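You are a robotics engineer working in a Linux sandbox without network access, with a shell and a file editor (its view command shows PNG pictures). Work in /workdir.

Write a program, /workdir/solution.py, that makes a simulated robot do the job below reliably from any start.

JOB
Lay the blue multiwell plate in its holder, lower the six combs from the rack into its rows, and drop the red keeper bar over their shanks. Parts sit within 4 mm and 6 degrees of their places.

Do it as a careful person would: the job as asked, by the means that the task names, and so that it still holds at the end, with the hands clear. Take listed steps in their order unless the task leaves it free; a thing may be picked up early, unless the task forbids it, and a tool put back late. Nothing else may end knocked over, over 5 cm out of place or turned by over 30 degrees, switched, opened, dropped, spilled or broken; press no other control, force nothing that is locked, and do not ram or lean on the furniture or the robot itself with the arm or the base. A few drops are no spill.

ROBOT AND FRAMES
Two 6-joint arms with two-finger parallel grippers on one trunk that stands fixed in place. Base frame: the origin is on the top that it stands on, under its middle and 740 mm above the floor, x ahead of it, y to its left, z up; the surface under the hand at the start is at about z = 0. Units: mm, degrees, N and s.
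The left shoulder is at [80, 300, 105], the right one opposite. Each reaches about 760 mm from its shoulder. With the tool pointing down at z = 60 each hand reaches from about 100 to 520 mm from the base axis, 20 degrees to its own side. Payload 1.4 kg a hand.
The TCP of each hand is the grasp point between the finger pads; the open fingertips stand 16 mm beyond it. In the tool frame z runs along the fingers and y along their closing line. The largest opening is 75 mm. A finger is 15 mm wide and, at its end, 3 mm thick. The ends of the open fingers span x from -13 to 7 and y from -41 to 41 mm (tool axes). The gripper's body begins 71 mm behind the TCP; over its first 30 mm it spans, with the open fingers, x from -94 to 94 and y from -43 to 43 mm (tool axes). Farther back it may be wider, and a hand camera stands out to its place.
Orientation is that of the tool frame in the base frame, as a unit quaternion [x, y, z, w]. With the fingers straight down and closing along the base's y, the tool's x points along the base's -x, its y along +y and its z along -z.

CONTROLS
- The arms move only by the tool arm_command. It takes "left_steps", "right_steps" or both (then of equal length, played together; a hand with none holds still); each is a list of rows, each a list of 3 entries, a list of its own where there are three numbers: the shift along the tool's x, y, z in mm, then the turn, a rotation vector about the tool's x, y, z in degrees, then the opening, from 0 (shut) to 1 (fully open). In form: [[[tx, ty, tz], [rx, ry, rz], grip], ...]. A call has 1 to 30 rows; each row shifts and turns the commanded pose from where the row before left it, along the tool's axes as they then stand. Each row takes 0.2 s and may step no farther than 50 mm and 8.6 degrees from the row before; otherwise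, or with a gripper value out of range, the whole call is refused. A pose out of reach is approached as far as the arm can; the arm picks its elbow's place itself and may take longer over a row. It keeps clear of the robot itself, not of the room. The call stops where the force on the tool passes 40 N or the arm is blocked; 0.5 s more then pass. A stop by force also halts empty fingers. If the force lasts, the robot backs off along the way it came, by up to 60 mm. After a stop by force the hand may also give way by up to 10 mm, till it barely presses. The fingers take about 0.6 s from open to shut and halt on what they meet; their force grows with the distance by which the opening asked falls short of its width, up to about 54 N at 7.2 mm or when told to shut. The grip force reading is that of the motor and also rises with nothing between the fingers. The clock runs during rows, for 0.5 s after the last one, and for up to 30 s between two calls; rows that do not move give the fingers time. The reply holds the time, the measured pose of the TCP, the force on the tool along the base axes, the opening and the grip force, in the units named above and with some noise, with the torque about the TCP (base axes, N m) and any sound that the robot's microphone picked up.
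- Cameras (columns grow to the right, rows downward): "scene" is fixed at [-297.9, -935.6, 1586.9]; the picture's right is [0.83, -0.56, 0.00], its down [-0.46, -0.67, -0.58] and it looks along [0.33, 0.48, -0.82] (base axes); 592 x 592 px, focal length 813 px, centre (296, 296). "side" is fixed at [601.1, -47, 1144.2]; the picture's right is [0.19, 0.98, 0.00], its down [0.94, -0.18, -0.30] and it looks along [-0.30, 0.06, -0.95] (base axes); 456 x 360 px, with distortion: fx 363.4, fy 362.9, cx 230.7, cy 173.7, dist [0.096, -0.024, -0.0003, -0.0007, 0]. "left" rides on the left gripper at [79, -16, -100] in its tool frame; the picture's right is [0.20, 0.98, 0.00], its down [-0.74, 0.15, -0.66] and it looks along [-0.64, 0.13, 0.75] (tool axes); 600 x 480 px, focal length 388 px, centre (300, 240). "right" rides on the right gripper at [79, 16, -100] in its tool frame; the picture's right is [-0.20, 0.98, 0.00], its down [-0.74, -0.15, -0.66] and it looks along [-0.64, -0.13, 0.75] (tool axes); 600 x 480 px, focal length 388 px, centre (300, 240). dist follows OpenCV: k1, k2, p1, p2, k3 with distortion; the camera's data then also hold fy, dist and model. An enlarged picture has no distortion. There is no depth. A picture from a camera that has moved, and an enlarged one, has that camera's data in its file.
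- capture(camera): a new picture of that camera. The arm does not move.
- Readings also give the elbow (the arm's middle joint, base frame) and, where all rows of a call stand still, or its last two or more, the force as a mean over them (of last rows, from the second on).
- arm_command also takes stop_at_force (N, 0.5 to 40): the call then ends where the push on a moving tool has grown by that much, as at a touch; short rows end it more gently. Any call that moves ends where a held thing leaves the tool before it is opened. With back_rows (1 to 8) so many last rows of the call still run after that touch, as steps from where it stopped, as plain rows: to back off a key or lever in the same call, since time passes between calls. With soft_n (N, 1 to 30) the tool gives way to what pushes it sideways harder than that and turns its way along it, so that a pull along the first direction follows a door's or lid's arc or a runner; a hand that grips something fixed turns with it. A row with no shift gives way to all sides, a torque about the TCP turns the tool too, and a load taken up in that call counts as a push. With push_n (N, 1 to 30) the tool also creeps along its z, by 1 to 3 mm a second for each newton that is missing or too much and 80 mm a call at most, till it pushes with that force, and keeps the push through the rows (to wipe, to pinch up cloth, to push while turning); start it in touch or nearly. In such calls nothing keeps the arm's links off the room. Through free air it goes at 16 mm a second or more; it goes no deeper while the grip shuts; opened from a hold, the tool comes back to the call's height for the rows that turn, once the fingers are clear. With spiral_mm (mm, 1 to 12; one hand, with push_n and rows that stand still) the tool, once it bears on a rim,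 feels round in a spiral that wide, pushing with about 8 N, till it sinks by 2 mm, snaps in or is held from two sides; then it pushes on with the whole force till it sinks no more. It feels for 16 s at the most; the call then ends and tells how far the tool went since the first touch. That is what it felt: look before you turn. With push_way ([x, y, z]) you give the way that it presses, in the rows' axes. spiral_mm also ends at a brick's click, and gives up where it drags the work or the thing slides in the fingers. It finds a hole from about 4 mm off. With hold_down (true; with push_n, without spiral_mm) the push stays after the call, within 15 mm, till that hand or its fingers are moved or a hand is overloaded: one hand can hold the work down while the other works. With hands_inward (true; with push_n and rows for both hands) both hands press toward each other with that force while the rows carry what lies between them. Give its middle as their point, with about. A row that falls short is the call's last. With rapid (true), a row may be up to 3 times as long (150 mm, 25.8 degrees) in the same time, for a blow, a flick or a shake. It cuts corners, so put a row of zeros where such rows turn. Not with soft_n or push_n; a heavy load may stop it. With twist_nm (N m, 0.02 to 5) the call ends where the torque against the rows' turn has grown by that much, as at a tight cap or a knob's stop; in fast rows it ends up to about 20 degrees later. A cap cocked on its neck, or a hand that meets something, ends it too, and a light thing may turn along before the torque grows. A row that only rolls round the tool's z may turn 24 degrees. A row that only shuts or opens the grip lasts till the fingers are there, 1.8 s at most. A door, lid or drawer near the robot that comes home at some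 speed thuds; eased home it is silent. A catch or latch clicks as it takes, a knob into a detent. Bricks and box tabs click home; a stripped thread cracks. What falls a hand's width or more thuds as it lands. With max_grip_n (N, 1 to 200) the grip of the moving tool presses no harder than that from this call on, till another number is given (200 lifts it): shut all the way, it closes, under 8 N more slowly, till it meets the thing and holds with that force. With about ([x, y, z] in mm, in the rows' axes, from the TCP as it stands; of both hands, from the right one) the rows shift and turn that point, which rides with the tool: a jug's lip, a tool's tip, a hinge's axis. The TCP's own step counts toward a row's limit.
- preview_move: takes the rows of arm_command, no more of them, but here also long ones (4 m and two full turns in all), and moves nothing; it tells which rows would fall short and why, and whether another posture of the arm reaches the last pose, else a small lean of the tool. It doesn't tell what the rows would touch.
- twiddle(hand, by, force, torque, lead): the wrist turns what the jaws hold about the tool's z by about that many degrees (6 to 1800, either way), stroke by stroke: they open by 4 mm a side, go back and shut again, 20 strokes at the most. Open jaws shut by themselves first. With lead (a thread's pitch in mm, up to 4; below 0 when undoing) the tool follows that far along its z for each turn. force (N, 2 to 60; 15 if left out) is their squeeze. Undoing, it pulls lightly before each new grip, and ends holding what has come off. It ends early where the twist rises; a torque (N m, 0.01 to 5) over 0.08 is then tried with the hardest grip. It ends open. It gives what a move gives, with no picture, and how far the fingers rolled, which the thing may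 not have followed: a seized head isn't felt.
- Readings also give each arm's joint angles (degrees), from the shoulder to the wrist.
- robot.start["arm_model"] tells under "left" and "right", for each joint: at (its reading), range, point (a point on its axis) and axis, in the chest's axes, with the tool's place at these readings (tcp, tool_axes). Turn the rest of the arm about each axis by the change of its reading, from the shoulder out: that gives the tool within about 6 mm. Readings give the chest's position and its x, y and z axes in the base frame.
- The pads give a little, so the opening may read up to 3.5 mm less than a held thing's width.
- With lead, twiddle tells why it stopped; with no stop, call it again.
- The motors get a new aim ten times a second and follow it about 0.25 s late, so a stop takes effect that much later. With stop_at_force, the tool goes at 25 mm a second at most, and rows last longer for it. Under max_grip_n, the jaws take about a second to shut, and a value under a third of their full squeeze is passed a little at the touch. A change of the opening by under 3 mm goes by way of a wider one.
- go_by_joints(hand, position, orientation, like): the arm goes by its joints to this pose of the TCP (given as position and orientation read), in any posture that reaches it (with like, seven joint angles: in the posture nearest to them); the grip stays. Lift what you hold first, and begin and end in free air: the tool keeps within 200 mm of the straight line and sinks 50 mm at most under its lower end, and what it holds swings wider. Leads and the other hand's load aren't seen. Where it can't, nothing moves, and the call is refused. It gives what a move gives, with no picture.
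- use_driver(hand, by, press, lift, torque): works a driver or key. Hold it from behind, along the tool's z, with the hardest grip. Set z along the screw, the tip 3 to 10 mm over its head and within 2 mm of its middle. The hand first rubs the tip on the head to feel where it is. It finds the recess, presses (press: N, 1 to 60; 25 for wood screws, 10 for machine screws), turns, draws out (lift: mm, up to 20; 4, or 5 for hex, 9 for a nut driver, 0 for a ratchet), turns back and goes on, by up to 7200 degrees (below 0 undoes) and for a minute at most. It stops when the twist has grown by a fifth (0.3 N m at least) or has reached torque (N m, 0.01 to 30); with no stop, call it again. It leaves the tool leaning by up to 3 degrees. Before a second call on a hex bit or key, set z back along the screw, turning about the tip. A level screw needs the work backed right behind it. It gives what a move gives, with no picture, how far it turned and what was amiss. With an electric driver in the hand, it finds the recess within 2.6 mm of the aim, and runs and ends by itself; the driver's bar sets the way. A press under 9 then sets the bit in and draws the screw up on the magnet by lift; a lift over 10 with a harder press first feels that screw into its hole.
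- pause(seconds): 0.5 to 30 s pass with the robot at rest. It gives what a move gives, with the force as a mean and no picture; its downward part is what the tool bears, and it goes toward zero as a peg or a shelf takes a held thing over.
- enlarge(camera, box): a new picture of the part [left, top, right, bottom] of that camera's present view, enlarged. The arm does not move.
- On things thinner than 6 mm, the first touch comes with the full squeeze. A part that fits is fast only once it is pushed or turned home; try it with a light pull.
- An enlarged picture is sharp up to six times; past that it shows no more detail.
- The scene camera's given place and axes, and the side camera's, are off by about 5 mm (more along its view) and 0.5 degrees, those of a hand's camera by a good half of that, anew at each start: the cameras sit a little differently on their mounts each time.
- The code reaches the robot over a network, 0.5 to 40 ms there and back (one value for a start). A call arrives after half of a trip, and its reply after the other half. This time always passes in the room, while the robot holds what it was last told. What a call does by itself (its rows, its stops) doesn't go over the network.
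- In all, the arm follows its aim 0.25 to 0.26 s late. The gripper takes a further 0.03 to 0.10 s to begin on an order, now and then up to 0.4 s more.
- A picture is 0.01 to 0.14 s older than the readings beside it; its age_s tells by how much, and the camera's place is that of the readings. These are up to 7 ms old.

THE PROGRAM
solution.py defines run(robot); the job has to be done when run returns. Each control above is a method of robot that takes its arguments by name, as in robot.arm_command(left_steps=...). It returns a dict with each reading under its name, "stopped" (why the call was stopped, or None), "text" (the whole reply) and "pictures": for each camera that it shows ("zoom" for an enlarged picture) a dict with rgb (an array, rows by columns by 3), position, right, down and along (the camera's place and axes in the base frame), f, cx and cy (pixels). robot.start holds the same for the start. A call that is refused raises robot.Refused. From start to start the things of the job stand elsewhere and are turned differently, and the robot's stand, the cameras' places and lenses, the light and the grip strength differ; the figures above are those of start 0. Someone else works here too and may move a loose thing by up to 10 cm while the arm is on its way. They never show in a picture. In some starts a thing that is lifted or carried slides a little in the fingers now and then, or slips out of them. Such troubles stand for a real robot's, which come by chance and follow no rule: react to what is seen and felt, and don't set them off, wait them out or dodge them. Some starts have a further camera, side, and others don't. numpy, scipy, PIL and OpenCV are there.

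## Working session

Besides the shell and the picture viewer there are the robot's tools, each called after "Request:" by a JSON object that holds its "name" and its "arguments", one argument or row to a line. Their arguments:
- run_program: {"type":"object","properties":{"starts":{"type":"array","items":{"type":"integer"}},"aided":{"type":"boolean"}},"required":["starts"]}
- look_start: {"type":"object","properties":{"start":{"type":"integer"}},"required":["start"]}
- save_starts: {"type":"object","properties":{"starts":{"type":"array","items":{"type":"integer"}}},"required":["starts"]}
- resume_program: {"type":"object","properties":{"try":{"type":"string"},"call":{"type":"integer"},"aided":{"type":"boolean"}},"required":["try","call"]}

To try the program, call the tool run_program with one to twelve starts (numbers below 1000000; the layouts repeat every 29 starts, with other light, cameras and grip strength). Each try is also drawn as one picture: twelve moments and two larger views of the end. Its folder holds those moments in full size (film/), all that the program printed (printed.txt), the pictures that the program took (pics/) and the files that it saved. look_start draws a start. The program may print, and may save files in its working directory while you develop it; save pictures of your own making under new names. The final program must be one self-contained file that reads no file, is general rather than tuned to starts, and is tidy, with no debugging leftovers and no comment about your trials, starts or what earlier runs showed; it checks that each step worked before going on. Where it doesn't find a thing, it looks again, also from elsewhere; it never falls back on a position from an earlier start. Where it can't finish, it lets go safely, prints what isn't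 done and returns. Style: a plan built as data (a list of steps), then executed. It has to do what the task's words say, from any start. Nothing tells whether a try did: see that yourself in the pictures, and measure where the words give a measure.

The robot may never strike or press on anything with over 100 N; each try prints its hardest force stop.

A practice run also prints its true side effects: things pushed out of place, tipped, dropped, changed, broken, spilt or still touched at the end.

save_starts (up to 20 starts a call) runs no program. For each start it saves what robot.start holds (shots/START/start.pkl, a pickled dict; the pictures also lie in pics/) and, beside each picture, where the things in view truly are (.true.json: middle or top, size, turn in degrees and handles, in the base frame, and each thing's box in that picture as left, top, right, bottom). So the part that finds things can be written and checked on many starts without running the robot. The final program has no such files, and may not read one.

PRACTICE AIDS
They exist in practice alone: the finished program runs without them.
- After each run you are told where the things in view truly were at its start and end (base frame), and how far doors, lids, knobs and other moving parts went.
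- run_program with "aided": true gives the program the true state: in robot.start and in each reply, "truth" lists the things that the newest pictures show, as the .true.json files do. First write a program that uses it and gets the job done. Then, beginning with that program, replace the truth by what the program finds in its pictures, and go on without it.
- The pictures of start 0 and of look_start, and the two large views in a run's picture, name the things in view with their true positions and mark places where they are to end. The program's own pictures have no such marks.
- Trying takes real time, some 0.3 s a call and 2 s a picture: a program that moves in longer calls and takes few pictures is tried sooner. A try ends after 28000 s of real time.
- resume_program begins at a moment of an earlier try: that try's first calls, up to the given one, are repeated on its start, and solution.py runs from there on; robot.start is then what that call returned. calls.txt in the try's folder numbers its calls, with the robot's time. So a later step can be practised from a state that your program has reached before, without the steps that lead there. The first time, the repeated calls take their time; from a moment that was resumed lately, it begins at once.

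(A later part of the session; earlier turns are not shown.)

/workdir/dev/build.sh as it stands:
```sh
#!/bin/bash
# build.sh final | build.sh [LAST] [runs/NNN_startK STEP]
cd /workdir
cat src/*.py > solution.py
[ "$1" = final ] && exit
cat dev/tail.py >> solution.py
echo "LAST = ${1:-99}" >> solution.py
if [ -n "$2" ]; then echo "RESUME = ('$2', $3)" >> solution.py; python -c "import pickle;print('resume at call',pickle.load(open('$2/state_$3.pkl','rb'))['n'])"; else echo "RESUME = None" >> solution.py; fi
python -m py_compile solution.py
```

```bash
cd /workdir && dev/build.sh && cat dev/tail.py && awk 'length>120' solution.py | head -20
```

```text
# ================================================================ development harness
import pickle as _pk, time as _time, os as _os, traceback as _tb, glob as _glob
np.set_printoptions(suppress=True, precision=1, linewidth=200)
_LOG = []
_print0 = print
_OUT = []


def print(*a, **k):
    if not _OUT: _OUT.append(open('debug.txt', 'w'))
    _print0(*a, file=_OUT[0], flush=True, **k)
    if a and str(a[0]).startswith(('!!!!!', 'Traceback', 'Not done', 'Done', 'Trouble while')): _print0(*[str(x)[-700:] for x in a])


_N = [0]
_TRUTH = {}


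def _draw(view, bodies, label):
    im = view.rgb[:, :, ::-1].copy()
    im[view.free == 0, 0] = np.minimum(im[view.free == 0, 0].astype(int) + 40, 255)
    for b in bodies:
        p, t, n, s = view.match(b, 2)
        if not len(p):
            continue
        px = view.project(apply(b.T, p))
        e = np.abs(((t - px) * n).sum(1))
        for q, ok in zip(px, (s > .2) & (e < 1.2)):
            cv2.circle(im, tuple(np.round(q * 8).astype(int).tolist()), 8, (0, 200, 0) if ok else (255, 0, 255), -1, cv2.LINE_AA, 3)
    cv2.putText(im, label, (4, im.shape[0] - 8), 0, .55, (0, 255, 255), 2)
    return im


def _fmt(T):
    r = turn_of(level(0, 0, 0, -yaw_of(T)) @ T)
    return f"[{T[0,3]:.1f} {T[1,3]:.1f} {T[2,3]:.1f} | {r[0]:.1f} {r[1]:.1f} {yaw_of(T):.1f}]"


class _Robot:
    def __init__(self, robot):
        self._r, self.start, self.Refused = robot, robot.start, robot.Refused

    def __getattr__(self, name):
        def call(**k):
            r = getattr(self._r, name)(**k)
            _N[0] += 1
            slim = {a: b for a, b in r.items() if a != 'pictures'}
            slim['pictures'] = {c: {a: b for a, b in p.items() if a != 'rgb'} for c, p in r['pictures'].items()}
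            for c, p in r['pictures'].items():
                p['tag'] = f"{_N[0]:03d}_{c}"
            _LOG.append(dict(n=_N[0], name=name, args=k, reply=slim))
            if r.get('truth'):
                _TRUTH['now'] = r['truth']
            return r
        return call


_adjust0, _seek0, _send0, _learn0 = adjust, seek, Arm.send, Arm.learn
_DEPTH = [0]


def adjust(sights, slack, *a, **k):
    before = {i: i.T for i in slack}
    fits = _adjust0(sights, slack, *a, **k)
    if not _DEPTH[0] and sights[0][1].name == 'fingers':
        print(f'{fits[0].share:.2f}', end=' ')
    elif not _DEPTH[0]:
        for v in dict.fromkeys(v for v, _ in sights):
            tag = v.picture.get('tag', 'start')
            bs = [b for w, b in sights if w is v]
            if bs[0].name in ('fingers', 'stray comb'):
                tag += 'F'
            cv2.imwrite(f'o_{tag}.jpg', _draw(v, bs, tag), [1, 90])
            print(f'   fit {tag}:', ', '.join(f'{b.name} {f.hits}/{f.share:.2f}' for (w, b), f in zip(sights, fits) if w is v),
                  '| cam', between(before[v], v.T) if v in slack else '')
        for b in slack:
            if isinstance(b, Body) and np.abs(between(before[b], b.T)).max() > 0.15:
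                t = [x for x in _TRUTH.get('now', []) if b.name.split()[0] in x['name'] and 'case' not in x['name']]
                c = apply(b.T, (0, 0, {'c': 73, 'p': 9.5, 'k': 7, 'r': 23}.get(b.name[0], 0)))
                t = min(t, key=lambda x: norm(c - x['centre'])) if t else None
                print(f'      {b.name} {_fmt(b.T)}', f"truth off {c - t['centre']} yaw {wrap(yaw_of(b.T) - t['yaw'] + 90 * (b.name[0] == 'k'), 180):.1f} tilt {t['tilt']}" if t else '')
    return fits


def seek(view, body, *a, **k):
    _DEPTH[0] += 1
    t0 = _time.time()
    T, fit = _seek0(view, body, *a, **k)
    _DEPTH[0] -= 1
    tag = view.picture.get('tag', 'start')
    print(f'   seek {body.name} in {tag}: {fit.hits}/{fit.share:.2f} {_fmt(T)} off {between(body.T, T)} {_time.time() - t0:.1f}s')
    cv2.imwrite(f'o_{tag}_s{body.name[0]}.jpg', _draw(view, [Body(body.name, body.shape, T)], tag + ' seek ' + body.name), [1, 90])
    return T, fit


def _send(self, commands, **k):
    try:
        _send0(self, commands, **k)
    finally:
        r = _LOG[-1]['reply']
        _LOG[-1]['arm'] = dict(side=self.side, aim=self.aim, q=self.q, cmd=self.solve(self.command, self.aim)[0], weight=self.weight,
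                               trim=self.trim, error=self.error.copy())
        print(f"{_N[0]:3d} t={r['time_s']} {self.side[0]} at {self.true()[:3, 3]} miss {between(self.true(self.aim), self.true())} gap {self.gap} F {r[self.side + '_ft_force']} {r['stopped'] or ''} {'OUT OF REACH' if 'out of reach' in r['text'] else ''}",
              *[l for l in r['text'].split('\n') if 'sound' in l or 'hear' in l])


def _learn(self, view):
    _learn0(self, view)
    _LOG[-1].setdefault('learn', []).append(dict(side=self.side, q=self.q, T=self.true(), weight=self.weight))
    print(f'      {self.side} error', self.error)


Arm.send, Arm.learn = _send, _learn


def _state(job):
    def pack(x):
        if isinstance(x, Body): return ('B', x.name)
        if isinstance(x, list) and x and isinstance(x[0], Body): return ('L', [b.name for b in x])
        return ('V', x)
    bodies = [job.holder, job.plate, job.rack, job.bar] + job.combs
    return dict(n=_N[0], T={b.name: b.T for b in bodies},
                arms={a.side: {k: pack(v) for k, v in a.__dict__.items() if k != 'robot'} for a in (job.left, job.right)},
                job={k: pack(v) for k, v in job.__dict__.items() if k not in ('robot', 'left', 'right')})


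def _restore(job, st):
    bodies = {b.name: b for b in [job.holder, job.plate, job.rack, job.bar] + job.combs}
    un = lambda p: bodies[p[1]] if p[0] == 'B' else [bodies[n] for n in p[1]] if p[0] == 'L' else p[1]
    for n, T in st['T'].items(): bodies[n].T = T
    for a in (job.left, job.right): a.__dict__.update({k: un(v) for k, v in st['arms'][a.side].items()})
    job.__dict__.update({k: un(v) for k, v in st['job'].items()})
    _N[0] = st['n']


_run0 = run


def run(robot):
    global PLAN
    r = _Robot(robot)
    first = 0
    if RESUME:
        r.start = _pk.load(open(f'/workdir/{RESUME[0]}/start.pkl', 'rb'))
        first = RESUME[1]
    _pk.dump(r.start, open('start.pkl', 'wb'))

    def wrapped(i, name, step):
        def go(job, *a):
            if i < first or i > LAST: return
            if RESUME and i == first and not _LOG: _restore(job, _pk.load(open(f'/workdir/{RESUME[0]}/state_{i}.pkl', 'rb')))
            if not _os.path.exists(f'state_{i}.pkl'): _pk.dump(_state(job), open(f'state_{i}.pkl', 'wb'))
            print(f'===== step {i} {name} (after call {_N[0]})')
            try:
                step(job, *a)
            except Trouble as e:
                print(f'!!!!! step {i} call {_N[0]}:', str(e).replace('; the commanded pose is now the measured one', '').split('hand): ')[-1])
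                raise
            except Exception:
                print(_tb.format_exc())
                raise
            _pk.dump(_state(job), open(f'state_{i + 1}.pkl', 'wb'))
        return go
    plan0 = PLAN
    PLAN = [(s[0], wrapped(i, s[0], s[1]), *s[2:]) for i, s in enumerate(PLAN)]
    try:
        _run0(r)
    except Trouble:
        pass
    except Exception:
        print(_tb.format_exc())
    finally:
        PLAN = plan0
        _pk.dump(_LOG, open('log.pkl', 'wb'))
                      Solid([(u * (113.8 - w), v * y, z) for y in (102.8, 115.45) for w, z in section], DARK, spacing=4),
        a, b = (np.r_[px - view.centre, view.f] for px in (middle, middle + stride * np.array([column - reach, row - reach])))
            self.find(self.left, loaded, level(345, 270, 0) if before is None else before, (140, 140, 0, 0, 0, 40), True)
            if not self.register(arm, view, self.holder, (slack, slack, 0.3, 0.05, 0.05, 0.5), (80, 80, 60, 10, 10, 10)):
    if a and str(a[0]).startswith(('!!!!!', 'Traceback', 'Not done', 'Done', 'Trouble while')): _print0(*[str(x)[-700:] for x in a])
            cv2.circle(im, tuple(np.round(q * 8).astype(int).tolist()), 8, (0, 200, 0) if ok else (255, 0, 255), -1, cv2.LINE_AA, 3)
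            print(f'   fit {tag}:', ', '.join(f'{b.name} {f.hits}/{f.share:.2f}' for (w, b), f in zip(sights, fits) if w is v),
                print(f'      {b.name} {_fmt(b.T)}', f"truth off {c - t['centre']} yaw {wrap(yaw_of(b.T) - t['yaw'] + 90 * (b.name[0] == 'k'), 180):.1f} tilt {t['tilt']}" if t else '')
    print(f'   seek {body.name} in {tag}: {fit.hits}/{fit.share:.2f} {_fmt(T)} off {between(body.T, T)} {_time.time() - t0:.1f}s')
    cv2.imwrite(f'o_{tag}_s{body.name[0]}.jpg', _draw(view, [Body(body.name, body.shape, T)], tag + ' seek ' + body.name), [1, 90])
        _LOG[-1]['arm'] = dict(side=self.side, aim=self.aim, q=self.q, cmd=self.solve(self.command, self.aim)[0], weight=self.weight,
        print(f"{_N[0]:3d} t={r['time_s']} {self.side[0]} at {self.true()[:3, 3]} miss {between(self.true(self.aim), self.true())} gap {self.gap} F {r[self.side + '_ft_force']} {r['stopped'] or ''} {'OUT OF REACH' if 'out of reach' in r['text'] else ''}",
                arms={a.side: {k: pack(v) for k, v in a.__dict__.items() if k != 'robot'} for a in (job.left, job.right)},
            if RESUME and i == first and not _LOG: _restore(job, _pk.load(open(f'/workdir/{RESUME[0]}/state_{i}.pkl', 'rb')))
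                print(f'!!!!! step {i} call {_N[0]}:', str(e).replace('; the commanded pose is now the measured one', '').split('hand): ')[-1])
```

Request:
{"name": "run_program", "arguments": {
  "starts": [45,36,58,59,60,62,63,64,65,66,68,69],
  "aided": true
}}

```text
start 45: the program ran to its end; ended at 503 s after 382 calls; force stops 0; side effects: none; picture: runs/018_start45/film.png
truly, at the start (base frame, mm): blue multiwell plate middle [320.0, -317.0, 44.0], turned -91.0 degrees; slim pipette comb middle [243.0, 189.0, 81.0], turned -16.0 degrees; slim pipette comb middle [255.0, 229.0, 81.0], turned -16.0 degrees; slim pipette comb middle [268.0, 273.0, 81.0], turned -16.0 degrees; slim pipette comb middle [280.0, 313.0, 81.0], turned -16.0 degrees; slim pipette comb middle [289.0, 350.0, 81.0], turned -16.0 degrees; slim pipette comb middle [302.0, 391.0, 81.0], turned -16.0 degrees; keeper bar middle [228.0, -549.0, 7.0], turned -156.0 degrees; six-row rack middle [273.0, 292.0, 23.0], turned -16.0 degrees; rest block middle [320.0, -317.0, 17.0], turned -91.0 degrees; tube case middle [588.0, -497.0, 43.0], turned -89.0 degrees; leaflet middle [569.0, -48.0, 142.0], turned -84.0 degrees; plate case middle [588.0, 353.0, 43.0], turned -92.0 degrees
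truly, at the end (base frame, mm): blue multiwell plate middle [259.0, -73.0, 86.0], turned -90.0 degrees; slim pipette comb middle [336.0, -73.0, 79.0], turned -90.0 degrees; slim pipette comb middle [305.0, -74.0, 79.0], turned -90.0 degrees; slim pipette comb middle [275.0, -74.0, 79.0], turned -90.0 degrees; slim pipette comb middle [244.0, -74.0, 79.0], turned -90.0 degrees; slim pipette comb middle [213.0, -74.0, 79.0], turned -90.0 degrees; slim pipette comb middle [184.0, -74.0, 79.0], turned -90.0 degrees; keeper bar middle [259.0, -74.0, 127.0], turned -90.0 degrees; rest block middle [320.0, -317.0, 17.0], turned -91.0 degrees; six-row rack middle [273.0, 291.0, 23.0], turned -16.0 degrees
!!!!! step 3 call 56: the held thing left the tool
!!!!! step 3 call 66: the comb 1 isn't where it was
!!!!! step 7 call 233: the held thing left the tool
!!!!! step 9 call 337: the held thing left the tool
Done: plate, six combs and keeper bar are in place.

start 36: the program ran to its end; ended at 435 s after 339 calls; force stops 0; side effects: none; picture: runs/018_start36/film.png
truly, at the start (base frame, mm): blue multiwell plate middle [300.0, -374.0, 44.0], turned -94.0 degrees; slim pipette comb middle [367.0, 136.0, 81.0], turned 16.0 degrees; slim pipette comb middle [356.0, 176.0, 81.0], turned 16.0 degrees; slim pipette comb middle [344.0, 217.0, 81.0], turned 16.0 degrees; slim pipette comb middle [333.0, 257.0, 81.0], turned 16.0 degrees; slim pipette comb middle [322.0, 298.0, 81.0], turned 16.0 degrees; slim pipette comb middle [310.0, 338.0, 81.0], turned 16.0 degrees; keeper bar middle [329.0, -543.0, 7.0], turned 103.0 degrees; six-row rack middle [339.0, 235.0, 23.0], turned 16.0 degrees; rest block middle [300.0, -374.0, 17.0], turned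 -94.0 degrees; plate case middle [588.0, 353.0, 43.0], turned -91.0 degrees; tube case middle [588.0, -497.0, 43.0], turned -88.0 degrees; leaflet middle [595.0, -58.0, 142.0], turned -90.0 degrees
truly, at the end (base frame, mm): blue multiwell plate middle [258.0, -73.0, 86.0], turned -90.0 degrees; slim pipette comb middle [335.0, -73.0, 79.0], turned -90.0 degrees; slim pipette comb middle [304.0, -74.0, 79.0], turned -90.0 degrees; slim pipette comb middle [275.0, -73.0, 79.0], turned -90.0 degrees; slim pipette comb middle [244.0, -73.0, 79.0], turned -90.0 degrees; slim pipette comb middle [214.0, -73.0, 79.0], turned -90.0 degrees; slim pipette comb middle [183.0, -74.0, 79.0], turned -90.0 degrees; keeper bar middle [259.0, -73.0, 127.0], turned 90.0 degrees; rest block middle [300.0, -374.0, 17.0], turned -94.0 degrees; six-row rack middle [339.0, 235.0, 23.0], turned 16.0 degrees
Done: plate, six combs and keeper bar are in place.

start 58: the program ran to its end; ended at 435 s after 322 calls; force stops 0; side effects: none; picture: runs/018_start58/film.png
truly, at the start (base frame, mm): blue multiwell plate middle [284.0, -337.0, 44.0], turned -52.0 degrees; slim pipette comb middle [426.0, 188.0, 81.0], turned 2.0 degrees; slim pipette comb middle [424.0, 230.0, 81.0], turned 2.0 degrees; slim pipette comb middle [422.0, 272.0, 81.0], turned 2.0 degrees; slim pipette comb middle [421.0, 314.0, 81.0], turned 2.0 degrees; slim pipette comb middle [419.0, 356.0, 81.0], turned 2.0 degrees; slim pipette comb middle [417.0, 398.0, 81.0], turned 2.0 degrees; keeper bar middle [235.0, -504.0, 7.0], turned 66.0 degrees; six-row rack middle [422.0, 291.0, 23.0], turned 2.0 degrees; rest block middle [284.0, -337.0, 17.0], turned -52.0 degrees; tube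 case middle [638.0, -447.0, 43.0], turned -89.0 degrees; plate case middle [638.0, 403.0, 43.0], turned -91.0 degrees; leaflet middle [645.0, 13.0, 142.0], turned -88.0 degrees
truly, at the end (base frame, mm): blue multiwell plate middle [309.0, -22.0, 86.0], turned -90.0 degrees; slim pipette comb middle [386.0, -22.0, 79.0], turned -90.0 degrees; slim pipette comb middle [356.0, -22.0, 79.0], turned -90.0 degrees; slim pipette comb middle [325.0, -22.0, 79.0], turned -90.0 degrees; slim pipette comb middle [294.0, -21.0, 79.0], turned -90.0 degrees; slim pipette comb middle [264.0, -21.0, 79.0], turned -90.0 degrees; slim pipette comb middle [234.0, -22.0, 79.0], turned -90.0 degrees; keeper bar middle [310.0, -21.0, 127.0], turned 90.0 degrees; rest block middle [284.0, -337.0, 17.0], turned -52.0 degrees; six-row rack middle [422.0, 291.0, 23.0], turned 2.0 degrees
Done: plate, six combs and keeper bar are in place.

start 59: the program ran to its end; ended at 441 s after 353 calls; force stops 0; side effects: none; picture: runs/018_start59/film.png
truly, at the start (base frame, mm): blue multiwell plate middle [405.0, -284.0, 44.0], turned -77.0 degrees; slim pipette comb middle [365.0, 203.0, 81.0], turned -9.0 degrees; slim pipette comb middle [371.0, 244.0, 81.0], turned -9.0 degrees; slim pipette comb middle [377.0, 283.0, 81.0], turned -9.0 degrees; slim pipette comb middle [384.0, 327.0, 81.0], turned -9.0 degrees; slim pipette comb middle [390.0, 369.0, 81.0], turned -9.0 degrees; slim pipette comb middle [396.0, 411.0, 81.0], turned -9.0 degrees; keeper bar middle [449.0, -497.0, 7.0], turned -165.0 degrees; rest block middle [405.0, -284.0, 17.0], turned -77.0 degrees; six-row rack middle [380.0, 305.0, 23.0], turned -9.0 degrees; tube case middle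 [638.0, -447.0, 43.0], turned -89.0 degrees; leaflet middle [630.0, -83.0, 142.0], turned -89.0 degrees; plate case middle [638.0, 403.0, 43.0], turned -91.0 degrees
truly, at the end (base frame, mm): blue multiwell plate middle [309.0, -23.0, 86.0], turned -90.0 degrees; slim pipette comb middle [386.0, -23.0, 79.0], turned -90.0 degrees; slim pipette comb middle [355.0, -22.0, 79.0], turned -90.0 degrees; slim pipette comb middle [325.0, -22.0, 79.0], turned -90.0 degrees; slim pipette comb middle [295.0, -23.0, 79.0], turned -90.0 degrees; slim pipette comb middle [264.0, -24.0, 79.0], turned -90.0 degrees; slim pipette comb middle [234.0, -23.0, 79.0], turned -90.0 degrees; keeper bar middle [310.0, -23.0, 127.0], turned -89.0 degrees; rest block middle [405.0, -284.0, 17.0], turned -77.0 degrees; six-row rack middle [380.0, 305.0, 23.0], turned -9.0 degrees
Done: plate, six combs and keeper bar are in place.

start 60: the program ran to its end; ended at 416 s after 323 calls; force stops 0; side effects: none; picture: runs/018_start60/film.png
truly, at the start (base frame, mm): blue multiwell plate middle [297.0, -258.0, 44.0], turned -110.0 degrees; slim pipette comb middle [335.0, 195.0, 81.0], turned -26.0 degrees; slim pipette comb middle [353.0, 233.0, 81.0], turned -26.0 degrees; slim pipette comb middle [371.0, 271.0, 81.0], turned -26.0 degrees; slim pipette comb middle [389.0, 309.0, 81.0], turned -26.0 degrees; slim pipette comb middle [407.0, 347.0, 81.0], turned -26.0 degrees; slim pipette comb middle [426.0, 385.0, 81.0], turned -26.0 degrees; keeper bar middle [375.0, -457.0, 7.0], turned 36.0 degrees; rest block middle [297.0, -258.0, 17.0], turned -110.0 degrees; six-row rack middle [379.0, 288.0, 23.0], turned -26.0 degrees; tube case middle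 [638.0, -447.0, 43.0], turned -89.0 degrees; leaflet middle [642.0, 0.0, 142.0], turned -89.0 degrees; plate case middle [638.0, 403.0, 43.0], turned -91.0 degrees
truly, at the end (base frame, mm): blue multiwell plate middle [308.0, -23.0, 86.0], turned -90.0 degrees; slim pipette comb middle [385.0, -22.0, 79.0], turned -90.0 degrees; slim pipette comb middle [354.0, -22.0, 79.0], turned -90.0 degrees; slim pipette comb middle [324.0, -23.0, 79.0], turned -90.0 degrees; slim pipette comb middle [294.0, -22.0, 79.0], turned -90.0 degrees; slim pipette comb middle [264.0, -23.0, 79.0], turned -90.0 degrees; slim pipette comb middle [233.0, -22.0, 79.0], turned -90.0 degrees; keeper bar middle [309.0, -22.0, 127.0], turned 90.0 degrees; rest block middle [297.0, -258.0, 17.0], turned -110.0 degrees; six-row rack middle [379.0, 289.0, 23.0], turned -26.0 degrees
Done: plate, six combs and keeper bar are in place.

start 62: the program ran to its end; ended at 457 s after 332 calls; force stops 0; side effects: none; picture: runs/018_start62/film.png
truly, at the start (base frame, mm): blue multiwell plate middle [330.0, -283.0, 44.0], turned -94.0 degrees; slim pipette comb middle [314.0, 227.0, 81.0], turned 12.0 degrees; slim pipette comb middle [305.0, 268.0, 81.0], turned 12.0 degrees; slim pipette comb middle [297.0, 309.0, 81.0], turned 12.0 degrees; slim pipette comb middle [287.0, 350.0, 81.0], turned 12.0 degrees; slim pipette comb middle [278.0, 391.0, 81.0], turned 12.0 degrees; slim pipette comb middle [269.0, 432.0, 81.0], turned 12.0 degrees; keeper bar middle [475.0, -382.0, 7.0], turned -8.0 degrees; rest block middle [330.0, -283.0, 17.0], turned -94.0 degrees; six-row rack middle [292.0, 327.0, 23.0], turned 12.0 degrees; plate case middle [638.0,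 403.0, 43.0], turned -91.0 degrees; tube case middle [638.0, -447.0, 43.0], turned -89.0 degrees; leaflet middle [581.0, -34.0, 142.0], turned -88.0 degrees
truly, at the end (base frame, mm): blue multiwell plate middle [308.0, -23.0, 86.0], turned -90.0 degrees; slim pipette comb middle [383.0, -21.0, 79.0], turned -90.0 degrees; slim pipette comb middle [354.0, -22.0, 79.0], turned -90.0 degrees; slim pipette comb middle [324.0, -22.0, 79.0], turned -90.0 degrees; slim pipette comb middle [293.0, -22.0, 79.0], turned -90.0 degrees; slim pipette comb middle [263.0, -22.0, 79.0], turned -90.0 degrees; slim pipette comb middle [232.0, -23.0, 79.0], turned -90.0 degrees; keeper bar middle [308.0, -22.0, 127.0], turned 90.0 degrees; rest block middle [330.0, -283.0, 17.0], turned -94.0 degrees; six-row rack middle [292.0, 328.0, 23.0], turned 12.0 degrees; leaflet middle [581.0, -34.0, 142.0], turned -88.0 degrees
!!!!! step 2 call 15: the plate isn't where it was
!!!!! step 2 call 27: the plate isn't where it was
Done: plate, six combs and keeper bar are in place.

start 63: the program ran to its end; ended at 411 s after 321 calls; force stops 0; side effects: none; picture: runs/018_start63/film.png
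truly, at the start (base frame, mm): blue multiwell plate middle [308.0, -291.0, 44.0], turned -128.0 degrees; slim pipette comb middle [345.0, 169.0, 81.0], turned -15.0 degrees; slim pipette comb middle [355.0, 210.0, 81.0], turned -15.0 degrees; slim pipette comb middle [366.0, 251.0, 81.0], turned -15.0 degrees; slim pipette comb middle [377.0, 291.0, 81.0], turned -15.0 degrees; slim pipette comb middle [387.0, 332.0, 81.0], turned -15.0 degrees; slim pipette comb middle [398.0, 372.0, 81.0], turned -15.0 degrees; keeper bar middle [321.0, -471.0, 7.0], turned -86.0 degrees; six-row rack middle [371.0, 269.0, 23.0], turned -15.0 degrees; rest block middle [308.0, -291.0, 17.0], turned -128.0 degrees; tube case middle [638.0, -447.0, 43.0], turned -89.0 degrees; leaflet middle [641.0, -94.0, 142.0], turned -91.0 degrees; plate case middle [638.0, 403.0, 43.0], turned -91.0 degrees
truly, at the end (base frame, mm): blue multiwell plate middle [309.0, -23.0, 86.0], turned -90.0 degrees; slim pipette comb middle [386.0, -23.0, 79.0], turned -90.0 degrees; slim pipette comb middle [355.0, -23.0, 79.0], turned -90.0 degrees; slim pipette comb middle [325.0, -23.0, 79.0], turned -90.0 degrees; slim pipette comb middle [295.0, -23.0, 79.0], turned -90.0 degrees; slim pipette comb middle [264.0, -23.0, 79.0], turned -90.0 degrees; slim pipette comb middle [234.0, -23.0, 79.0], turned -90.0 degrees; keeper bar middle [310.0, -23.0, 127.0], turned -90.0 degrees; rest block middle [308.0, -291.0, 17.0], turned -128.0 degrees; six-row rack middle [371.0, 269.0, 23.0], turned -15.0 degrees
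Done: plate, six combs and keeper bar are in place.

start 64: the program ran to its end; ended at 436 s after 334 calls; force stops 0; side effects: none; picture: runs/018_start64/film.png
truly, at the start (base frame, mm): blue multiwell plate middle [251.0, -346.0, 44.0], turned -73.0 degrees; slim pipette comb middle [313.0, 134.0, 81.0], turned -16.0 degrees; slim pipette comb middle [325.0, 174.0, 81.0], turned -16.0 degrees; slim pipette comb middle [335.0, 211.0, 81.0], turned -16.0 degrees; slim pipette comb middle [348.0, 255.0, 81.0], turned -16.0 degrees; slim pipette comb middle [359.0, 295.0, 81.0], turned -16.0 degrees; slim pipette comb middle [371.0, 336.0, 81.0], turned -16.0 degrees; keeper bar middle [289.0, -554.0, 7.0], turned -155.0 degrees; six-row rack middle [342.0, 233.0, 23.0], turned -16.0 degrees; rest block middle [251.0, -346.0, 17.0], turned -73.0 degrees; leaflet middle [585.0, -75.0, 142.0], turned -93.0 degrees; tube case middle [588.0, -497.0, 43.0], turned -89.0 degrees; plate case middle [588.0, 353.0, 43.0], turned -91.0 degrees
truly, at the end (base frame, mm): blue multiwell plate middle [259.0, -73.0, 86.0], turned -90.0 degrees; slim pipette comb middle [335.0, -73.0, 79.0], turned -90.0 degrees; slim pipette comb middle [305.0, -74.0, 79.0], turned -90.0 degrees; slim pipette comb middle [275.0, -73.0, 79.0], turned -90.0 degrees; slim pipette comb middle [244.0, -74.0, 79.0], turned -90.0 degrees; slim pipette comb middle [214.0, -74.0, 79.0], turned -90.0 degrees; slim pipette comb middle [183.0, -74.0, 79.0], turned -90.0 degrees; keeper bar middle [259.0, -73.0, 127.0], turned -90.0 degrees; rest block middle [251.0, -346.0, 17.0], turned -73.0 degrees; six-row rack middle [342.0, 233.0, 23.0], turned -16.0 degrees
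!!!!! step 2 call 22: the plate has slipped out of the fingers
Trouble while backing off: the left arm was stopped: stopped in row 2 (right hand): the held thing left the tool; the commanded pose is now the measured one
!!!!! step 2 call 26: the plate has slipped out of the fingers
Done: plate, six combs and keeper bar are in place.

start 65: the program ran to its end; ended at 413 s after 309 calls; force stops 0; side effects: none; picture: runs/018_start65/film.png
truly, at the start (base frame, mm): blue multiwell plate middle [300.0, -374.0, 44.0], turned -94.0 degrees; slim pipette comb middle [367.0, 136.0, 81.0], turned 16.0 degrees; slim pipette comb middle [356.0, 176.0, 81.0], turned 16.0 degrees; slim pipette comb middle [344.0, 217.0, 81.0], turned 16.0 degrees; slim pipette comb middle [333.0, 257.0, 81.0], turned 16.0 degrees; slim pipette comb middle [322.0, 298.0, 81.0], turned 16.0 degrees; slim pipette comb middle [310.0, 338.0, 81.0], turned 16.0 degrees; keeper bar middle [329.0, -543.0, 7.0], turned 103.0 degrees; six-row rack middle [339.0, 235.0, 23.0], turned 16.0 degrees; rest block middle [300.0, -374.0, 17.0], turned -94.0 degrees; plate case middle [588.0, 353.0, 43.0], turned -91.0 degrees; tube case middle [588.0, -497.0, 43.0], turned -88.0 degrees; leaflet middle [595.0, -58.0, 142.0], turned -90.0 degrees
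truly, at the end (base frame, mm): blue multiwell plate middle [259.0, -73.0, 86.0], turned -90.0 degrees; slim pipette comb middle [336.0, -73.0, 79.0], turned -90.0 degrees; slim pipette comb middle [305.0, -72.0, 79.0], turned -90.0 degrees; slim pipette comb middle [275.0, -73.0, 79.0], turned -90.0 degrees; slim pipette comb middle [245.0, -73.0, 79.0], turned -90.0 degrees; slim pipette comb middle [214.0, -72.0, 79.0], turned -90.0 degrees; slim pipette comb middle [184.0, -73.0, 79.0], turned -90.0 degrees; keeper bar middle [260.0, -72.0, 127.0], turned 90.0 degrees; rest block middle [300.0, -374.0, 17.0], turned -94.0 degrees; six-row rack middle [339.0, 235.0, 23.0], turned 16.0 degrees
Done: plate, six combs and keeper bar are in place.

start 66: the program ran to its end; ended at 505 s after 369 calls; force stops 0; side effects: none; picture: runs/018_start66/film.png
truly, at the start (base frame, mm): blue multiwell plate middle [339.0, -284.0, 44.0], turned -100.0 degrees; slim pipette comb middle [398.0, 186.0, 81.0], turned 0.0 degrees; slim pipette comb middle [398.0, 228.0, 81.0], turned 0.0 degrees; slim pipette comb middle [399.0, 270.0, 81.0], turned 0.0 degrees; slim pipette comb middle [399.0, 312.0, 81.0], turned 0.0 degrees; slim pipette comb middle [399.0, 354.0, 81.0], turned 0.0 degrees; slim pipette comb middle [400.0, 396.0, 81.0], turned 0.0 degrees; keeper bar middle [445.0, -477.0, 7.0], turned -41.0 degrees; rest block middle [339.0, -284.0, 17.0], turned -100.0 degrees; six-row rack middle [399.0, 289.0, 23.0], turned 0.0 degrees; leaflet middle [586.0, -71.0, 142.0], turned -95.0 degrees; tube case middle [638.0, -447.0, 43.0], turned -89.0 degrees; plate case middle [638.0, 403.0, 43.0], turned -91.0 degrees
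truly, at the end (base frame, mm): blue multiwell plate middle [309.0, -22.0, 86.0], turned -90.0 degrees; slim pipette comb middle [386.0, -22.0, 79.0], turned -90.0 degrees; slim pipette comb middle [355.0, -22.0, 79.0], turned -90.0 degrees; slim pipette comb middle [325.0, -22.0, 79.0], turned -90.0 degrees; slim pipette comb middle [295.0, -22.0, 79.0], turned -90.0 degrees; slim pipette comb middle [265.0, -22.0, 79.0], turned -90.0 degrees; slim pipette comb middle [234.0, -22.0, 79.0], turned -90.0 degrees; keeper bar middle [310.0, -22.0, 127.0], turned -89.0 degrees; rest block middle [339.0, -284.0, 17.0], turned -100.0 degrees; six-row rack middle [399.0, 289.0, 23.0], turned 0.0 degrees; leaflet middle [586.0, -71.0, 142.0], turned -95.0 degrees
!!!!! step 3 call 79: the held thing left the tool
!!!!! step 6 call 166: the held thing left the tool
!!!!! step 6 call 183: the held thing left the tool
!!!!! step 7 call 232: the held thing left the tool
!!!!! step 7 call 248: the held thing left the tool
Done: plate, six combs and keeper bar are in place.

start 68: the program ran to its end; ended at 416 s after 318 calls; force stops 0; side effects: none; picture: runs/018_start68/film.png
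truly, at the start (base frame, mm): blue multiwell plate middle [301.0, -364.0, 44.0], turned -102.0 degrees; slim pipette comb middle [243.0, 178.0, 81.0], turned -22.0 degrees; slim pipette comb middle [260.0, 216.0, 81.0], turned -22.0 degrees; slim pipette comb middle [274.0, 256.0, 81.0], turned -22.0 degrees; slim pipette comb middle [288.0, 291.0, 81.0], turned -22.0 degrees; slim pipette comb middle [305.0, 331.0, 81.0], turned -22.0 degrees; slim pipette comb middle [322.0, 372.0, 81.0], turned -22.0 degrees; keeper bar middle [333.0, -550.0, 7.0], turned -48.0 degrees; rest block middle [301.0, -364.0, 17.0], turned -102.0 degrees; six-row rack middle [282.0, 273.0, 23.0], turned -22.0 degrees; plate case middle [588.0, 353.0, 43.0], turned -92.0 degrees; leaflet middle [553.0, -111.0, 142.0], turned -97.0 degrees; tube case middle [588.0, -497.0, 43.0], turned -89.0 degrees
truly, at the end (base frame, mm): blue multiwell plate middle [258.0, -73.0, 86.0], turned -90.0 degrees; slim pipette comb middle [335.0, -74.0, 79.0], turned -90.0 degrees; slim pipette comb middle [305.0, -74.0, 79.0], turned -90.0 degrees; slim pipette comb middle [274.0, -74.0, 79.0], turned -90.0 degrees; slim pipette comb middle [244.0, -73.0, 79.0], turned -90.0 degrees; slim pipette comb middle [214.0, -74.0, 79.0], turned -90.0 degrees; slim pipette comb middle [183.0, -74.0, 79.0], turned -90.0 degrees; keeper bar middle [259.0, -74.0, 127.0], turned -90.0 degrees; rest block middle [301.0, -364.0, 17.0], turned -102.0 degrees; six-row rack middle [282.0, 273.0, 23.0], turned -22.0 degrees; leaflet middle [553.0, -111.0, 142.0], turned -97.0 degrees
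Done: plate, six combs and keeper bar are in place.

start 69: the program ran to its end; ended at 399 s after 300 calls; force stops 0; side effects: none; picture: runs/018_start69/film.png
truly, at the start (base frame, mm): blue multiwell plate middle [303.0, -363.0, 44.0], turned -72.0 degrees; slim pipette comb middle [382.0, 157.0, 81.0], turned 4.0 degrees; slim pipette comb middle [378.0, 199.0, 81.0], turned 4.0 degrees; slim pipette comb middle [375.0, 241.0, 81.0], turned 4.0 degrees; slim pipette comb middle [372.0, 283.0, 81.0], turned 4.0 degrees; slim pipette comb middle [369.0, 325.0, 81.0], turned 4.0 degrees; slim pipette comb middle [365.0, 367.0, 81.0], turned 4.0 degrees; keeper bar middle [444.0, -514.0, 7.0], turned -85.0 degrees; six-row rack middle [374.0, 260.0, 23.0], turned 4.0 degrees; rest block middle [303.0, -363.0, 17.0], turned -72.0 degrees; tube case middle [638.0, -447.0, 43.0], turned -89.0 degrees; plate case middle [638.0, 403.0, 43.0], turned -92.0 degrees; leaflet middle [617.0, -40.0, 142.0], turned -83.0 degrees
truly, at the end (base frame, mm): blue multiwell plate middle [309.0, -23.0, 86.0], turned -90.0 degrees; slim pipette comb middle [386.0, -22.0, 79.0], turned -90.0 degrees; slim pipette comb middle [355.0, -23.0, 79.0], turned -90.0 degrees; slim pipette comb middle [325.0, -23.0, 79.0], turned -90.0 degrees; slim pipette comb middle [295.0, -23.0, 79.0], turned -90.0 degrees; slim pipette comb middle [264.0, -23.0, 79.0], turned -90.0 degrees; slim pipette comb middle [233.0, -24.0, 79.0], turned -90.0 degrees; keeper bar middle [310.0, -23.0, 127.0], turned -89.0 degrees; rest block middle [303.0, -363.0, 17.0], turned -72.0 degrees; six-row rack middle [374.0, 260.0, 23.0], turned 4.0 degrees
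!!!!! step 2 call 15: the plate isn't where it was
Done: plate, six combs and keeper bar are in place.
```

```bash
cd /workdir && awk '/===== step 2/{f=1} f' runs/018_start62/debug.txt | cut -c1-190 | head -48; echo ------; awk '/===== step 2/{f=1} f' runs/018_start69/debug.txt | cut -c1-190 | head -24
```

```text
===== step 2 lay the plate in its holder (after call 10)
 11 t=17.8 l at [168.7 144.6 226.9] miss [-0.2  0.1  0.9 -0.4 -0.6  0.3] gap 74.9 F [-0.7, -0.1, 0.5]  
   seek plate in 012_zoom: 382/0.65 [330.7 -276.5 34.9 | 0.2 0.1 -94.0] off [ 0.7 53.5 -0.1  0.1 -0.2 -4. ] 1.1s
 13 t=21.2 r at [ 339.9 -275.2  155.8] miss [-2.4  2.2 -1.6  0.4  0.2  0.7] gap 74.9 F [-1.0, -0.3, -0.7]  
 14 t=22.4 r at [ 325.4 -274.9  131.5] miss [-1.3  1.4  0.8  0.2  0.4  0.2] gap 24.4 F [2.3, -0.1, 1.7]  
   seek plate in 015_right: 192/0.54 [330.2 -281.2 28.4 | 0.6 -0.9 -93.6] off [-0.5 -4.7 -6.6 -0.9 -0.5  0.4] 0.6s
!!!!! step 2 call 15: the plate isn't where it was
Trouble: the plate isn't where it was
 16 t=24.0 l at [168.8 144.7 226.7] miss [-0.2  0.2  0.7 -0.4 -0.6  0.3] gap 74.9 F [0.0, 1.0, -0.2]  
 17 t=26.4 r at [ 324.9 -276.2  222.1] miss [-1.4 -1.6 -2.9 -0.1  0.8 -0.1] gap 24.4 F [-0.4, -0.5, -0.7]  
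 18 t=28.8 r at [ 171.8 -176.3  226.1] miss [ 2.2 -0.7  0.1 -0.1  0.4 -0.5] gap 74.6 F [-0.9, 0.4, 1.3]  
===== step 2 lay the plate in its holder (after call 18)
 19 t=29.8 l at [168.8 144.8 226.6] miss [-0.2  0.3  0.6 -0.4 -0.6  0.3] gap 74.9 F [-0.5, -0.1, 0.6]  
   fit 020_left: holder 224/0.80 | cam [-10.2   3.5  -1.2  -0.2  -0.3  -0.3]
      left error [  0.8  -1.6   0.3  -2.4   0.6   0.4 -10.5   0.8]
   fit 020_left: plate 0/0.00 | cam 
   fit 021_zoom: plate 6/0.01 | cam 
      plate [309.3 -15.5 75.8 | 0.2 0.7 -90.1] truth off [-20.7 267.4  41.3] yaw 3.9 tilt 0
 22 t=32.8 r at [ 179.9 -313.2  216.1] miss [ 0.5  0.1  1.1 -0.1 -0.1  0.6] gap 74.6 F [0.6, 1.7, 0.5]  
   seek plate in 023_right: 151/0.36 [328.2 -287.9 33.9 | -1.8 0.1 -94.2] off [-1.8 42.1 -1.1  0.2  1.8 -4.2] 1.6s
   seek plate in 024_zoom: 381/0.66 [331.2 -275.7 34.1 | 0.3 0.1 -94.0] off [ 1.2 54.3 -0.9  0.1 -0.3 -4. ] 1.0s
 25 t=38.0 r at [ 337.5 -277.5  155.2] miss [-4.8 -0.1 -2.2 -0.1  0.2  0.3] gap 74.6 F [-1.3, -1.7, -0.8]  
 26 t=39.1 r at [ 325.8 -277.5  130.2] miss [-0.9 -1.2 -0.6  0.1  0.4 -0.1] gap 24.8 F [1.6, -0.2, 0.2]  
   seek plate in 027_right: 174/0.49 [329.8 -281.2 29.1 | 0.5 -0.8 -93.6] off [-0.9 -4.6 -5.9 -0.9 -0.5  0.4] 0.6s
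!!!!! step 2 call 27: the plate isn't where it was
Trouble: the plate isn't where it was
 28 t=40.8 l at [166.4 147.1 222.5] miss [-2.5  2.7 -3.5  0.5  0.1  0.2] gap 74.9 F [-1.3, 1.0, -1.7]  
 29 t=43.3 r at [ 327.3 -278.1  222.6] miss [ 1.1 -0.6 -2.4 -0.1  0.7 -0.1] gap 24.8 F [-2.1, 0.0, -4.1]  
 30 t=45.7 r at [ 169.4 -176.2  225.8] miss [-0.1 -0.7 -0.2  0.   0.1 -0.9] gap 74.9 F [0.8, 0.1, 1.2]  
===== step 2 lay the plate in its holder (after call 30)
 31 t=46.7 l at [166.6 147.  222.7] miss [-2.3  2.6 -3.3  0.5  0.1  0.2] gap 74.9 F [-1.2, -0.4, -0.8]  
   fit 032_left: holder 220/0.79 | cam [ 0.   0.5 -0.5  0.  -0.1  0. ]
      left error [  0.8  -1.7   0.4  -2.5   0.7   0.4 -10.6   1.2]
   fit 032_left: plate 15/0.11 | cam 
   fit 033_zoom: plate 2/0.00 | cam 
      plate [311.5 -22.0 81.0 | 0.0 0.8 -90.1] truth off [-18.5 260.9  46.5] yaw 3.9 tilt 0
 34 t=49.7 r at [ 181.4 -312.2  217. ] miss [ 2.   1.1  2.   0.1 -0.1  0.8] gap 74.9 F [-0.3, 0.3, 1.2]  
   seek plate in 035_right: 245/0.59 [331.3 -288.1 31.5 | -1.2 -0.3 -94.4] off [ 1.3 41.9 -3.5 -0.3  1.2 -4.4] 1.6s
   fit 035_right: plate 245/0.59 | cam [11.4  1.5  0.5 -0.   0.1 -0. ]
      plate [338.5 -286.7 35.1 | -0.0 -0.0 -94.4] truth off [ 8.6 -3.7  0.6] yaw -0.4 tilt 0
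      right error [-0.2  1.   1.   0.5 -2.2 -0.   6.8 -0.7]
 36 t=53.7 r at [ 348.5 -288.5  157.1] miss [-1.7 -0.8 -0.4  0.1  0.2  0.4] gap 74.9 F [-1.7, -1.2, -0.6]  
 37 t=54.9 r at [ 334.9 -287.6  130.5] miss [ 0.2 -1.2 -0.3  0.2  0.2  0.1] gap 24.4 F [2.0, -0.7, 0.6]  
   seek plate in 038_right: 208/0.61 [335.4 -279.8 27.7 | 1.5 -0.6 -93.7] off [-3.2  6.9 -7.3 -0.7 -1.5  0.7] 0.6s
   fit 038_right: plate 209/0.62 | cam [-14.4   8.6  -0.3  -0.   -0.1   0.8]
      plate [324.5 -277.0 34.9 | 0.0 -0.0 -93.6] truth off [-5.5  6.   0.4] yaw 0.4 tilt 0
      right error [-0.2  0.6 -0.1  3.4 -2.9  0.   6.8 -0.7]
 39 t=57.1 r at [ 334.1 -276.9   83.4] miss [ 0.4  0.6  2.3  0.3 -0.5  0.1] gap 24.4 F [0.7, -0.3, 0.8]  
------
===== step 2 lay the plate in its holder (after call 10)
 11 t=17.8 l at [169.9 145.5 225.2] miss [-0.1  2.3 -0.9  0.5 -0.1 -0.1] gap 75.0 F [-0.2, -0.6, -0.6]  
   seek plate in 012_zoom: 392/0.66 [303.4 -357.9 35.6 | 0.6 0.5 -72.1] off [-26.6 -27.9   0.6   0.6  -0.5  17.9] 1.2s
 13 t=22.0 r at [ 312.5 -352.8  156.6] miss [-2.2  1.4 -0.8 -0.5  0.4 -0. ] gap 75.0 F [-0.9, 0.9, -0.6]  
 14 t=23.1 r at [ 299.8 -359.4  129.5] miss [ 0.  -0.4 -1.2 -0.3  0.4 -0.2] gap 24.2 F [2.2, -1.1, 2.9]  
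   seek plate in 015_right: 138/0.38 [303.5 -364.1 30.1 | -0.6 0.2 -71.9] off [-0.1 -6.4 -4.9  0.   0.6  0.2] 0.7s
!!!!! step 2 call 15: the plate isn't where it was
Trouble: the plate isn't where it was
 16 t=24.7 l at [169.9 145.3 225.4] miss [-0.1  2.1 -0.7  0.5 -0.1 -0.1] gap 75.0 F [0.7, 0.8, -0.7]  
 17 t=27.1 r at [ 300.6 -359.2  224.4] miss [ 0.6 -0.  -0.6  0.1  0.4 -0.1] gap 24.2 F [-1.4, 0.7, -2.3]  
 18 t=30.1 r at [ 168.3 -177.7  225.3] miss [-1.  -0.9 -0.7 -0.1  0.1  0.1] gap 74.8 F [0.7, -0.1, 1.2]  
===== step 2 lay the plate in its holder (after call 18)
 19 t=31.1 l at [169.9 145.2 225.6] miss [-0.1  2.  -0.5  0.5 -0.1 -0.1] gap 75.0 F [-0.1, -0.1, 0.1]  
   fit 020_left: holder 218/0.80 | cam [-1.6 -1.5 -0.4  0.1 -0.   0.1]
      left error [ 0.4 -0.3  0.8 -0.5  2.7 -2.8 -2.1  0.5]
   fit 020_left: plate 1/0.01 | cam 
   fit 021_zoom: plate 7/0.02 | cam 
      plate [308.7 -16.6 74.9 | -0.3 -0.2 -90.0] truth off [  5.7 346.4  40.4] yaw -18.0 tilt 0
 22 t=34.0 r at [ 181.7 -314.2  216.7] miss [ 2.4 -1.   1.7 -0.1 -0.3  0.2] gap 74.8 F [0.8, 1.4, 0.2]  
   seek plate in 023_right: 205/0.49 [304.5 -367.0 33.0 | -0.6 -0.5 -72.4] off [-25.5 -37.   -2.   -0.6   0.6  17.6] 1.9s
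   seek plate in 024_zoom: 371/0.67 [304.1 -357.5 33.6 | 1.2 1.0 -72.1] off [-25.9 -27.5  -1.4   1.2  -1.   17.9] 2.5s
 25 t=39.4 r at [ 314.  -354.9  157.3] miss [-0.8 -0.6 -0.1 -0.4  0.2 -0.2] gap 74.8 F [-1.6, 0.9, -2.1]  
 26 t=40.5 r at [ 299.8 -361.1  131.2] miss [-0.2 -2.   0.4 -0.4  0.3  0. ] gap 24.2 F [1.1, -0.4, 0.5]  
   seek plate in 027_right: 212/0.59 [303.3 -364.8 30.9 | -0.3 -0.7 -72.2] off [-0.5 -6.9 -4.1 -0.8  0.1 -0.2] 0.7s
```

```bash
cd /workdir && awk '/===== step 2/{f=1} f' runs/018_start64/debug.txt | cut -c1-190 | head -60
```

```text
===== step 2 lay the plate in its holder (after call 10)
 11 t=17.8 l at [120.   89.9 223.6] miss [-2.2  1.8 -2.4  0.3  0.2 -0.4] gap 75.0 F [0.7, 0.1, -0.7]  
   seek plate in 012_zoom: 144/0.54 [256.9 -344.0 32.7 | 0.7 0.5 -72.5] off [-73.1 -14.   -2.3   0.6  -0.7  17.5] 1.2s
 13 t=22.0 r at [ 264.  -338.6  156.1] miss [-2.6  0.7 -1.3 -0.3  0.3  0.1] gap 75.0 F [-0.6, 1.7, -0.3]  
 14 t=23.1 r at [ 251.8 -343.   131.7] miss [-0.   0.9  0.9 -0.2  0.1  0.2] gap 24.8 F [1.0, 0.3, 1.2]  
   seek plate in 015_right: 294/0.81 [256.9 -350.7 33.4 | 0.7 -0.7 -72.8] off [ 1.3 -7.9 -1.6 -0.5 -0.9 -0.3] 0.6s
   fit 015_right: plate 293/0.81 | cam [-4.2 -4.5 -0.1 -0.  -0.  -0.4]
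      plate [251.5 -348.1 34.9 | 0.0 -0.0 -72.9] truth off [ 0.5 -2.1  0.4] yaw 0.1 tilt 0
      right error [ 0.4 -0.2 -0.  -0.1  1.8 -2.8 -1.   1.9]
 16 t=25.3 r at [ 260.1 -344.8   83.5] miss [-0.1  0.6  2.4  0.  -0.4  0.2] gap 24.8 F [-0.5, 0.1, 1.2]  
   seek plate in 017_right: 232/0.79 [251.9 -348.3 34.8 | -0.0 -0.0 -73.0] off [ 0.4 -0.3 -0.1 -0.   0.  -0. ] 0.5s
   fit 017_right: plate 232/0.79 | cam [ 0.6 -0.1 -0.  -0.  -0.  -0. ]
      plate [252.1 -348.2 34.9 | 0.0 -0.0 -73.0] truth off [ 1.1 -2.2  0.4] yaw 0.0 tilt 0
      right error [ 0.4 -0.2 -0.  -0.1  1.7 -2.8 -1.   1.9]
 18 t=26.8 r at [ 260.8 -344.8   83.1] miss [-0.1  0.7  2.   0.1 -0.4  0.2] gap 24.8 F [-0.2, 1.0, 0.2]  
 19 t=28.1 r at [ 263.5 -344.4   59.2] miss [ 0.3  0.4  1.9  0.1 -0.5  0.2] gap 24.8 F [-0.2, 0.2, 0.2]  
 20 t=29.0 r at [ 263.  -344.4   57.3] miss [-0.2  0.4 -0.   0.  -0.   0.1] gap 24.8 F [0.2, -0.4, 0.1]  
 21 t=30.6 r at [ 263.  -344.5   56.8] miss [-0.2  0.2 -0.5  0.   0.2 -0. ] gap 20.3 F [-1.0, -0.3, 0.4]  
 22 t=32.7 r at [ 264.  -357.1  132.5] miss [ 1.   0.2  0.6 -0.1 -0.4 -0. ] gap 0.0 F [0.6, 0.8, -0.9]  
!!!!! step 2 call 22: the plate has slipped out of the fingers
Trouble: the plate has slipped out of the fingers
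 23 t=33.7 l at [119.9  89.6 224. ] miss [0. 0. 0. 0. 0. 0.] gap 75.0 F [-0.7, 0.5, 0.6] stopped in row 2 (right hand): the held thing left the tool; the commanded pose is now the measured o
Trouble while backing off: the left arm was stopped: stopped in row 2 (right hand): the held thing left the tool; the commanded pose is now the measured one
===== step 2 lay the plate in its holder (after call 23)
 24 t=34.6 l at [122.6  89.2 225.2] miss [ 0.5  1.1 -0.9  0.3  0.  -0.2] gap 75.0 F [-0.9, 0.0, -0.6]  
   fit 025_right: plate 8/0.03 | cam 
      plate [252.8 -361.2 109.0 | -0.1 -0.0 -72.8] truth off [-9.2 -5.1 74.5] yaw 0.2 tilt 0
   fit 025_right: plate 12/0.05 | cam 
      plate [253.1 -360.8 111.0 | 0.5 -0.6 -80.3] truth off [-9.  -4.7 76.5] yaw -7.3 tilt 0
   fit 025_right: plate 10/0.04 | cam 
      plate [253.6 -360.6 110.7 | -0.6 -0.5 -68.7] truth off [-8.4 -4.5 76.2] yaw 4.3 tilt 0
   fit 025_right: plate 10/0.04 | cam 
      plate [255.1 -361.2 106.4 | 0.3 -0.7 -72.3] truth off [-7.  -5.1 71.9] yaw 0.7 tilt 0
   fit 025_right: plate 8/0.03 | cam 
      plate [255.2 -360.9 108.4 | 0.6 -0.6 -78.1] truth off [-6.9 -4.8 73.9] yaw -5.1 tilt 0
   fit 025_right: plate 10/0.04 | cam 
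      plate [254.4 -360.6 102.9 | -0.2 -0.0 -66.8] truth off [-7.6 -4.5 68.4] yaw 6.2 tilt 0
   fit 025_right: plate 12/0.05 | cam 
      plate [252.6 -362.1 102.3 | 0.5 -1.1 -72.6] truth off [-9.5 -6.  67.8] yaw 0.4 tilt 0
   fit 025_right: plate 8/0.03 | cam 
      plate [254.2 -359.8 97.8 | -0.1 0.1 -82.1] truth off [-7.7 -3.8 63.3] yaw -9.1 tilt 0
   fit 025_right: plate 14/0.05 | cam 
      plate [255.0 -360.3 101.5 | 0.9 -0.4 -67.1] truth off [-7.2 -4.3 67. ] yaw 5.9 tilt 0
   fit 025_right: plate 8/0.03 | cam 
      plate [254.7 -359.5 93.0 | -0.8 0.4 -74.8] truth off [-7.2 -3.5 58.5] yaw -1.8 tilt 0
   fit 025_right: plate 16/0.06 | cam 
      plate [253.1 -360.5 93.4 | -0.5 0.1 -79.9] truth off [-8.8 -4.5 58.9] yaw -6.9 tilt 0
   fit 025_right: plate 10/0.04 | cam 
      plate [252.4 -362.3 96.6 | 1.2 -1.2 -65.1] truth off [-9.8 -6.2 62.1] yaw 7.9 tilt 0
 26 t=38.5 r at [273.  -70.  134.5] miss [-1.1  1.2  2.7  1.2 -0.2  0.2] gap 0.0 F [-0.4, -1.5, 0.2]  
!!!!! step 2 call 26: the plate has slipped out of the fingers
Trouble: the plate has slipped out of the fingers
 27 t=39.5 l at [122.7  89.1 225.3] miss [ 0.6  1.  -0.8  0.3  0.  -0.2] gap 75.0 F [-0.3, 0.2, -1.1]  
 28 t=41.0 r at [273.7 -68.6 136.6] miss [-0.8  2.   2.8  1.1 -0.1  0.4] gap 20.0 F [0.3, -1.2, -0.4]  
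 29 t=43.5 r at [272.7 -69.3 219.7] miss [-1.1 -0.7 -5.3 -0.6  0.9 -0.1] gap 20.0 F [0.1, -0.6, -0.2]  
 30 t=46.3 r at [ 138.3 -231.2  206.2] miss [ 0.3  0.6  0.2  0.1  0.2 -0. ] gap 74.6 F [-0.5, 0.3, 1.0]  
===== step 2 lay the plate in its holder (after call 30)
 31 t=47.2 l at [122.8  89.  225.4] miss [ 0.7  0.9 -0.6  0.2  0.1 -0.2] gap 75.0 F [0.3, 1.1, -0.6]  
   fit 032_left: holder 231/0.83 | cam [ 0.3 -2.7 -0.7 -0.1 -0.1 -0.2]
      left error [ 0.2  0.   0.6 -0.2 -0.  -0.3 -0.8  0.2]
```

```bash
cd /workdir && cat dev/tile.py && ls runs/018_start69/pics | head -20 && python dev/tile.py v/t.png 2 runs/018_start69/o_015_right_sp.jpg runs/018_start62/o_027_right_sp.jpg runs/018_start62/o_023_right_sp.jpg runs/018_start64/o_015_right_sp.jpg
```

```text
import sys,cv2,numpy as np
out=sys.argv[1]; n=int(sys.argv[2]); fs=sys.argv[3:]
ims=[cv2.imread(f) for f in fs]
H=max(i.shape[0] for i in ims);W=max(i.shape[1] for i in ims)
r=(len(ims)+n-1)//n
c=np.zeros((r*H,n*W,3),np.uint8)
for k,i in enumerate(ims):
    i=i.copy(); cv2.putText(i,fs[k].split('/')[-1][:-4],(4,16),0,.55,(0,255,255),1)
    c[k//n*H:k//n*H+i.shape[0],k%n*W:k%n*W+i.shape[1]]=i
cv2.imwrite(out,c)
000_left.json
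000_left.png
000_right.json
000_right.png
000_scene.json
000_scene.png
000_side.json
000_side.png
007_zoom.json
007_zoom.png
009_left.json
009_left.png
011_right.json
011_right.png
012_zoom.json
012_zoom.png
015_zoom.json
015_zoom.png
019_right.json
019_right.png
```

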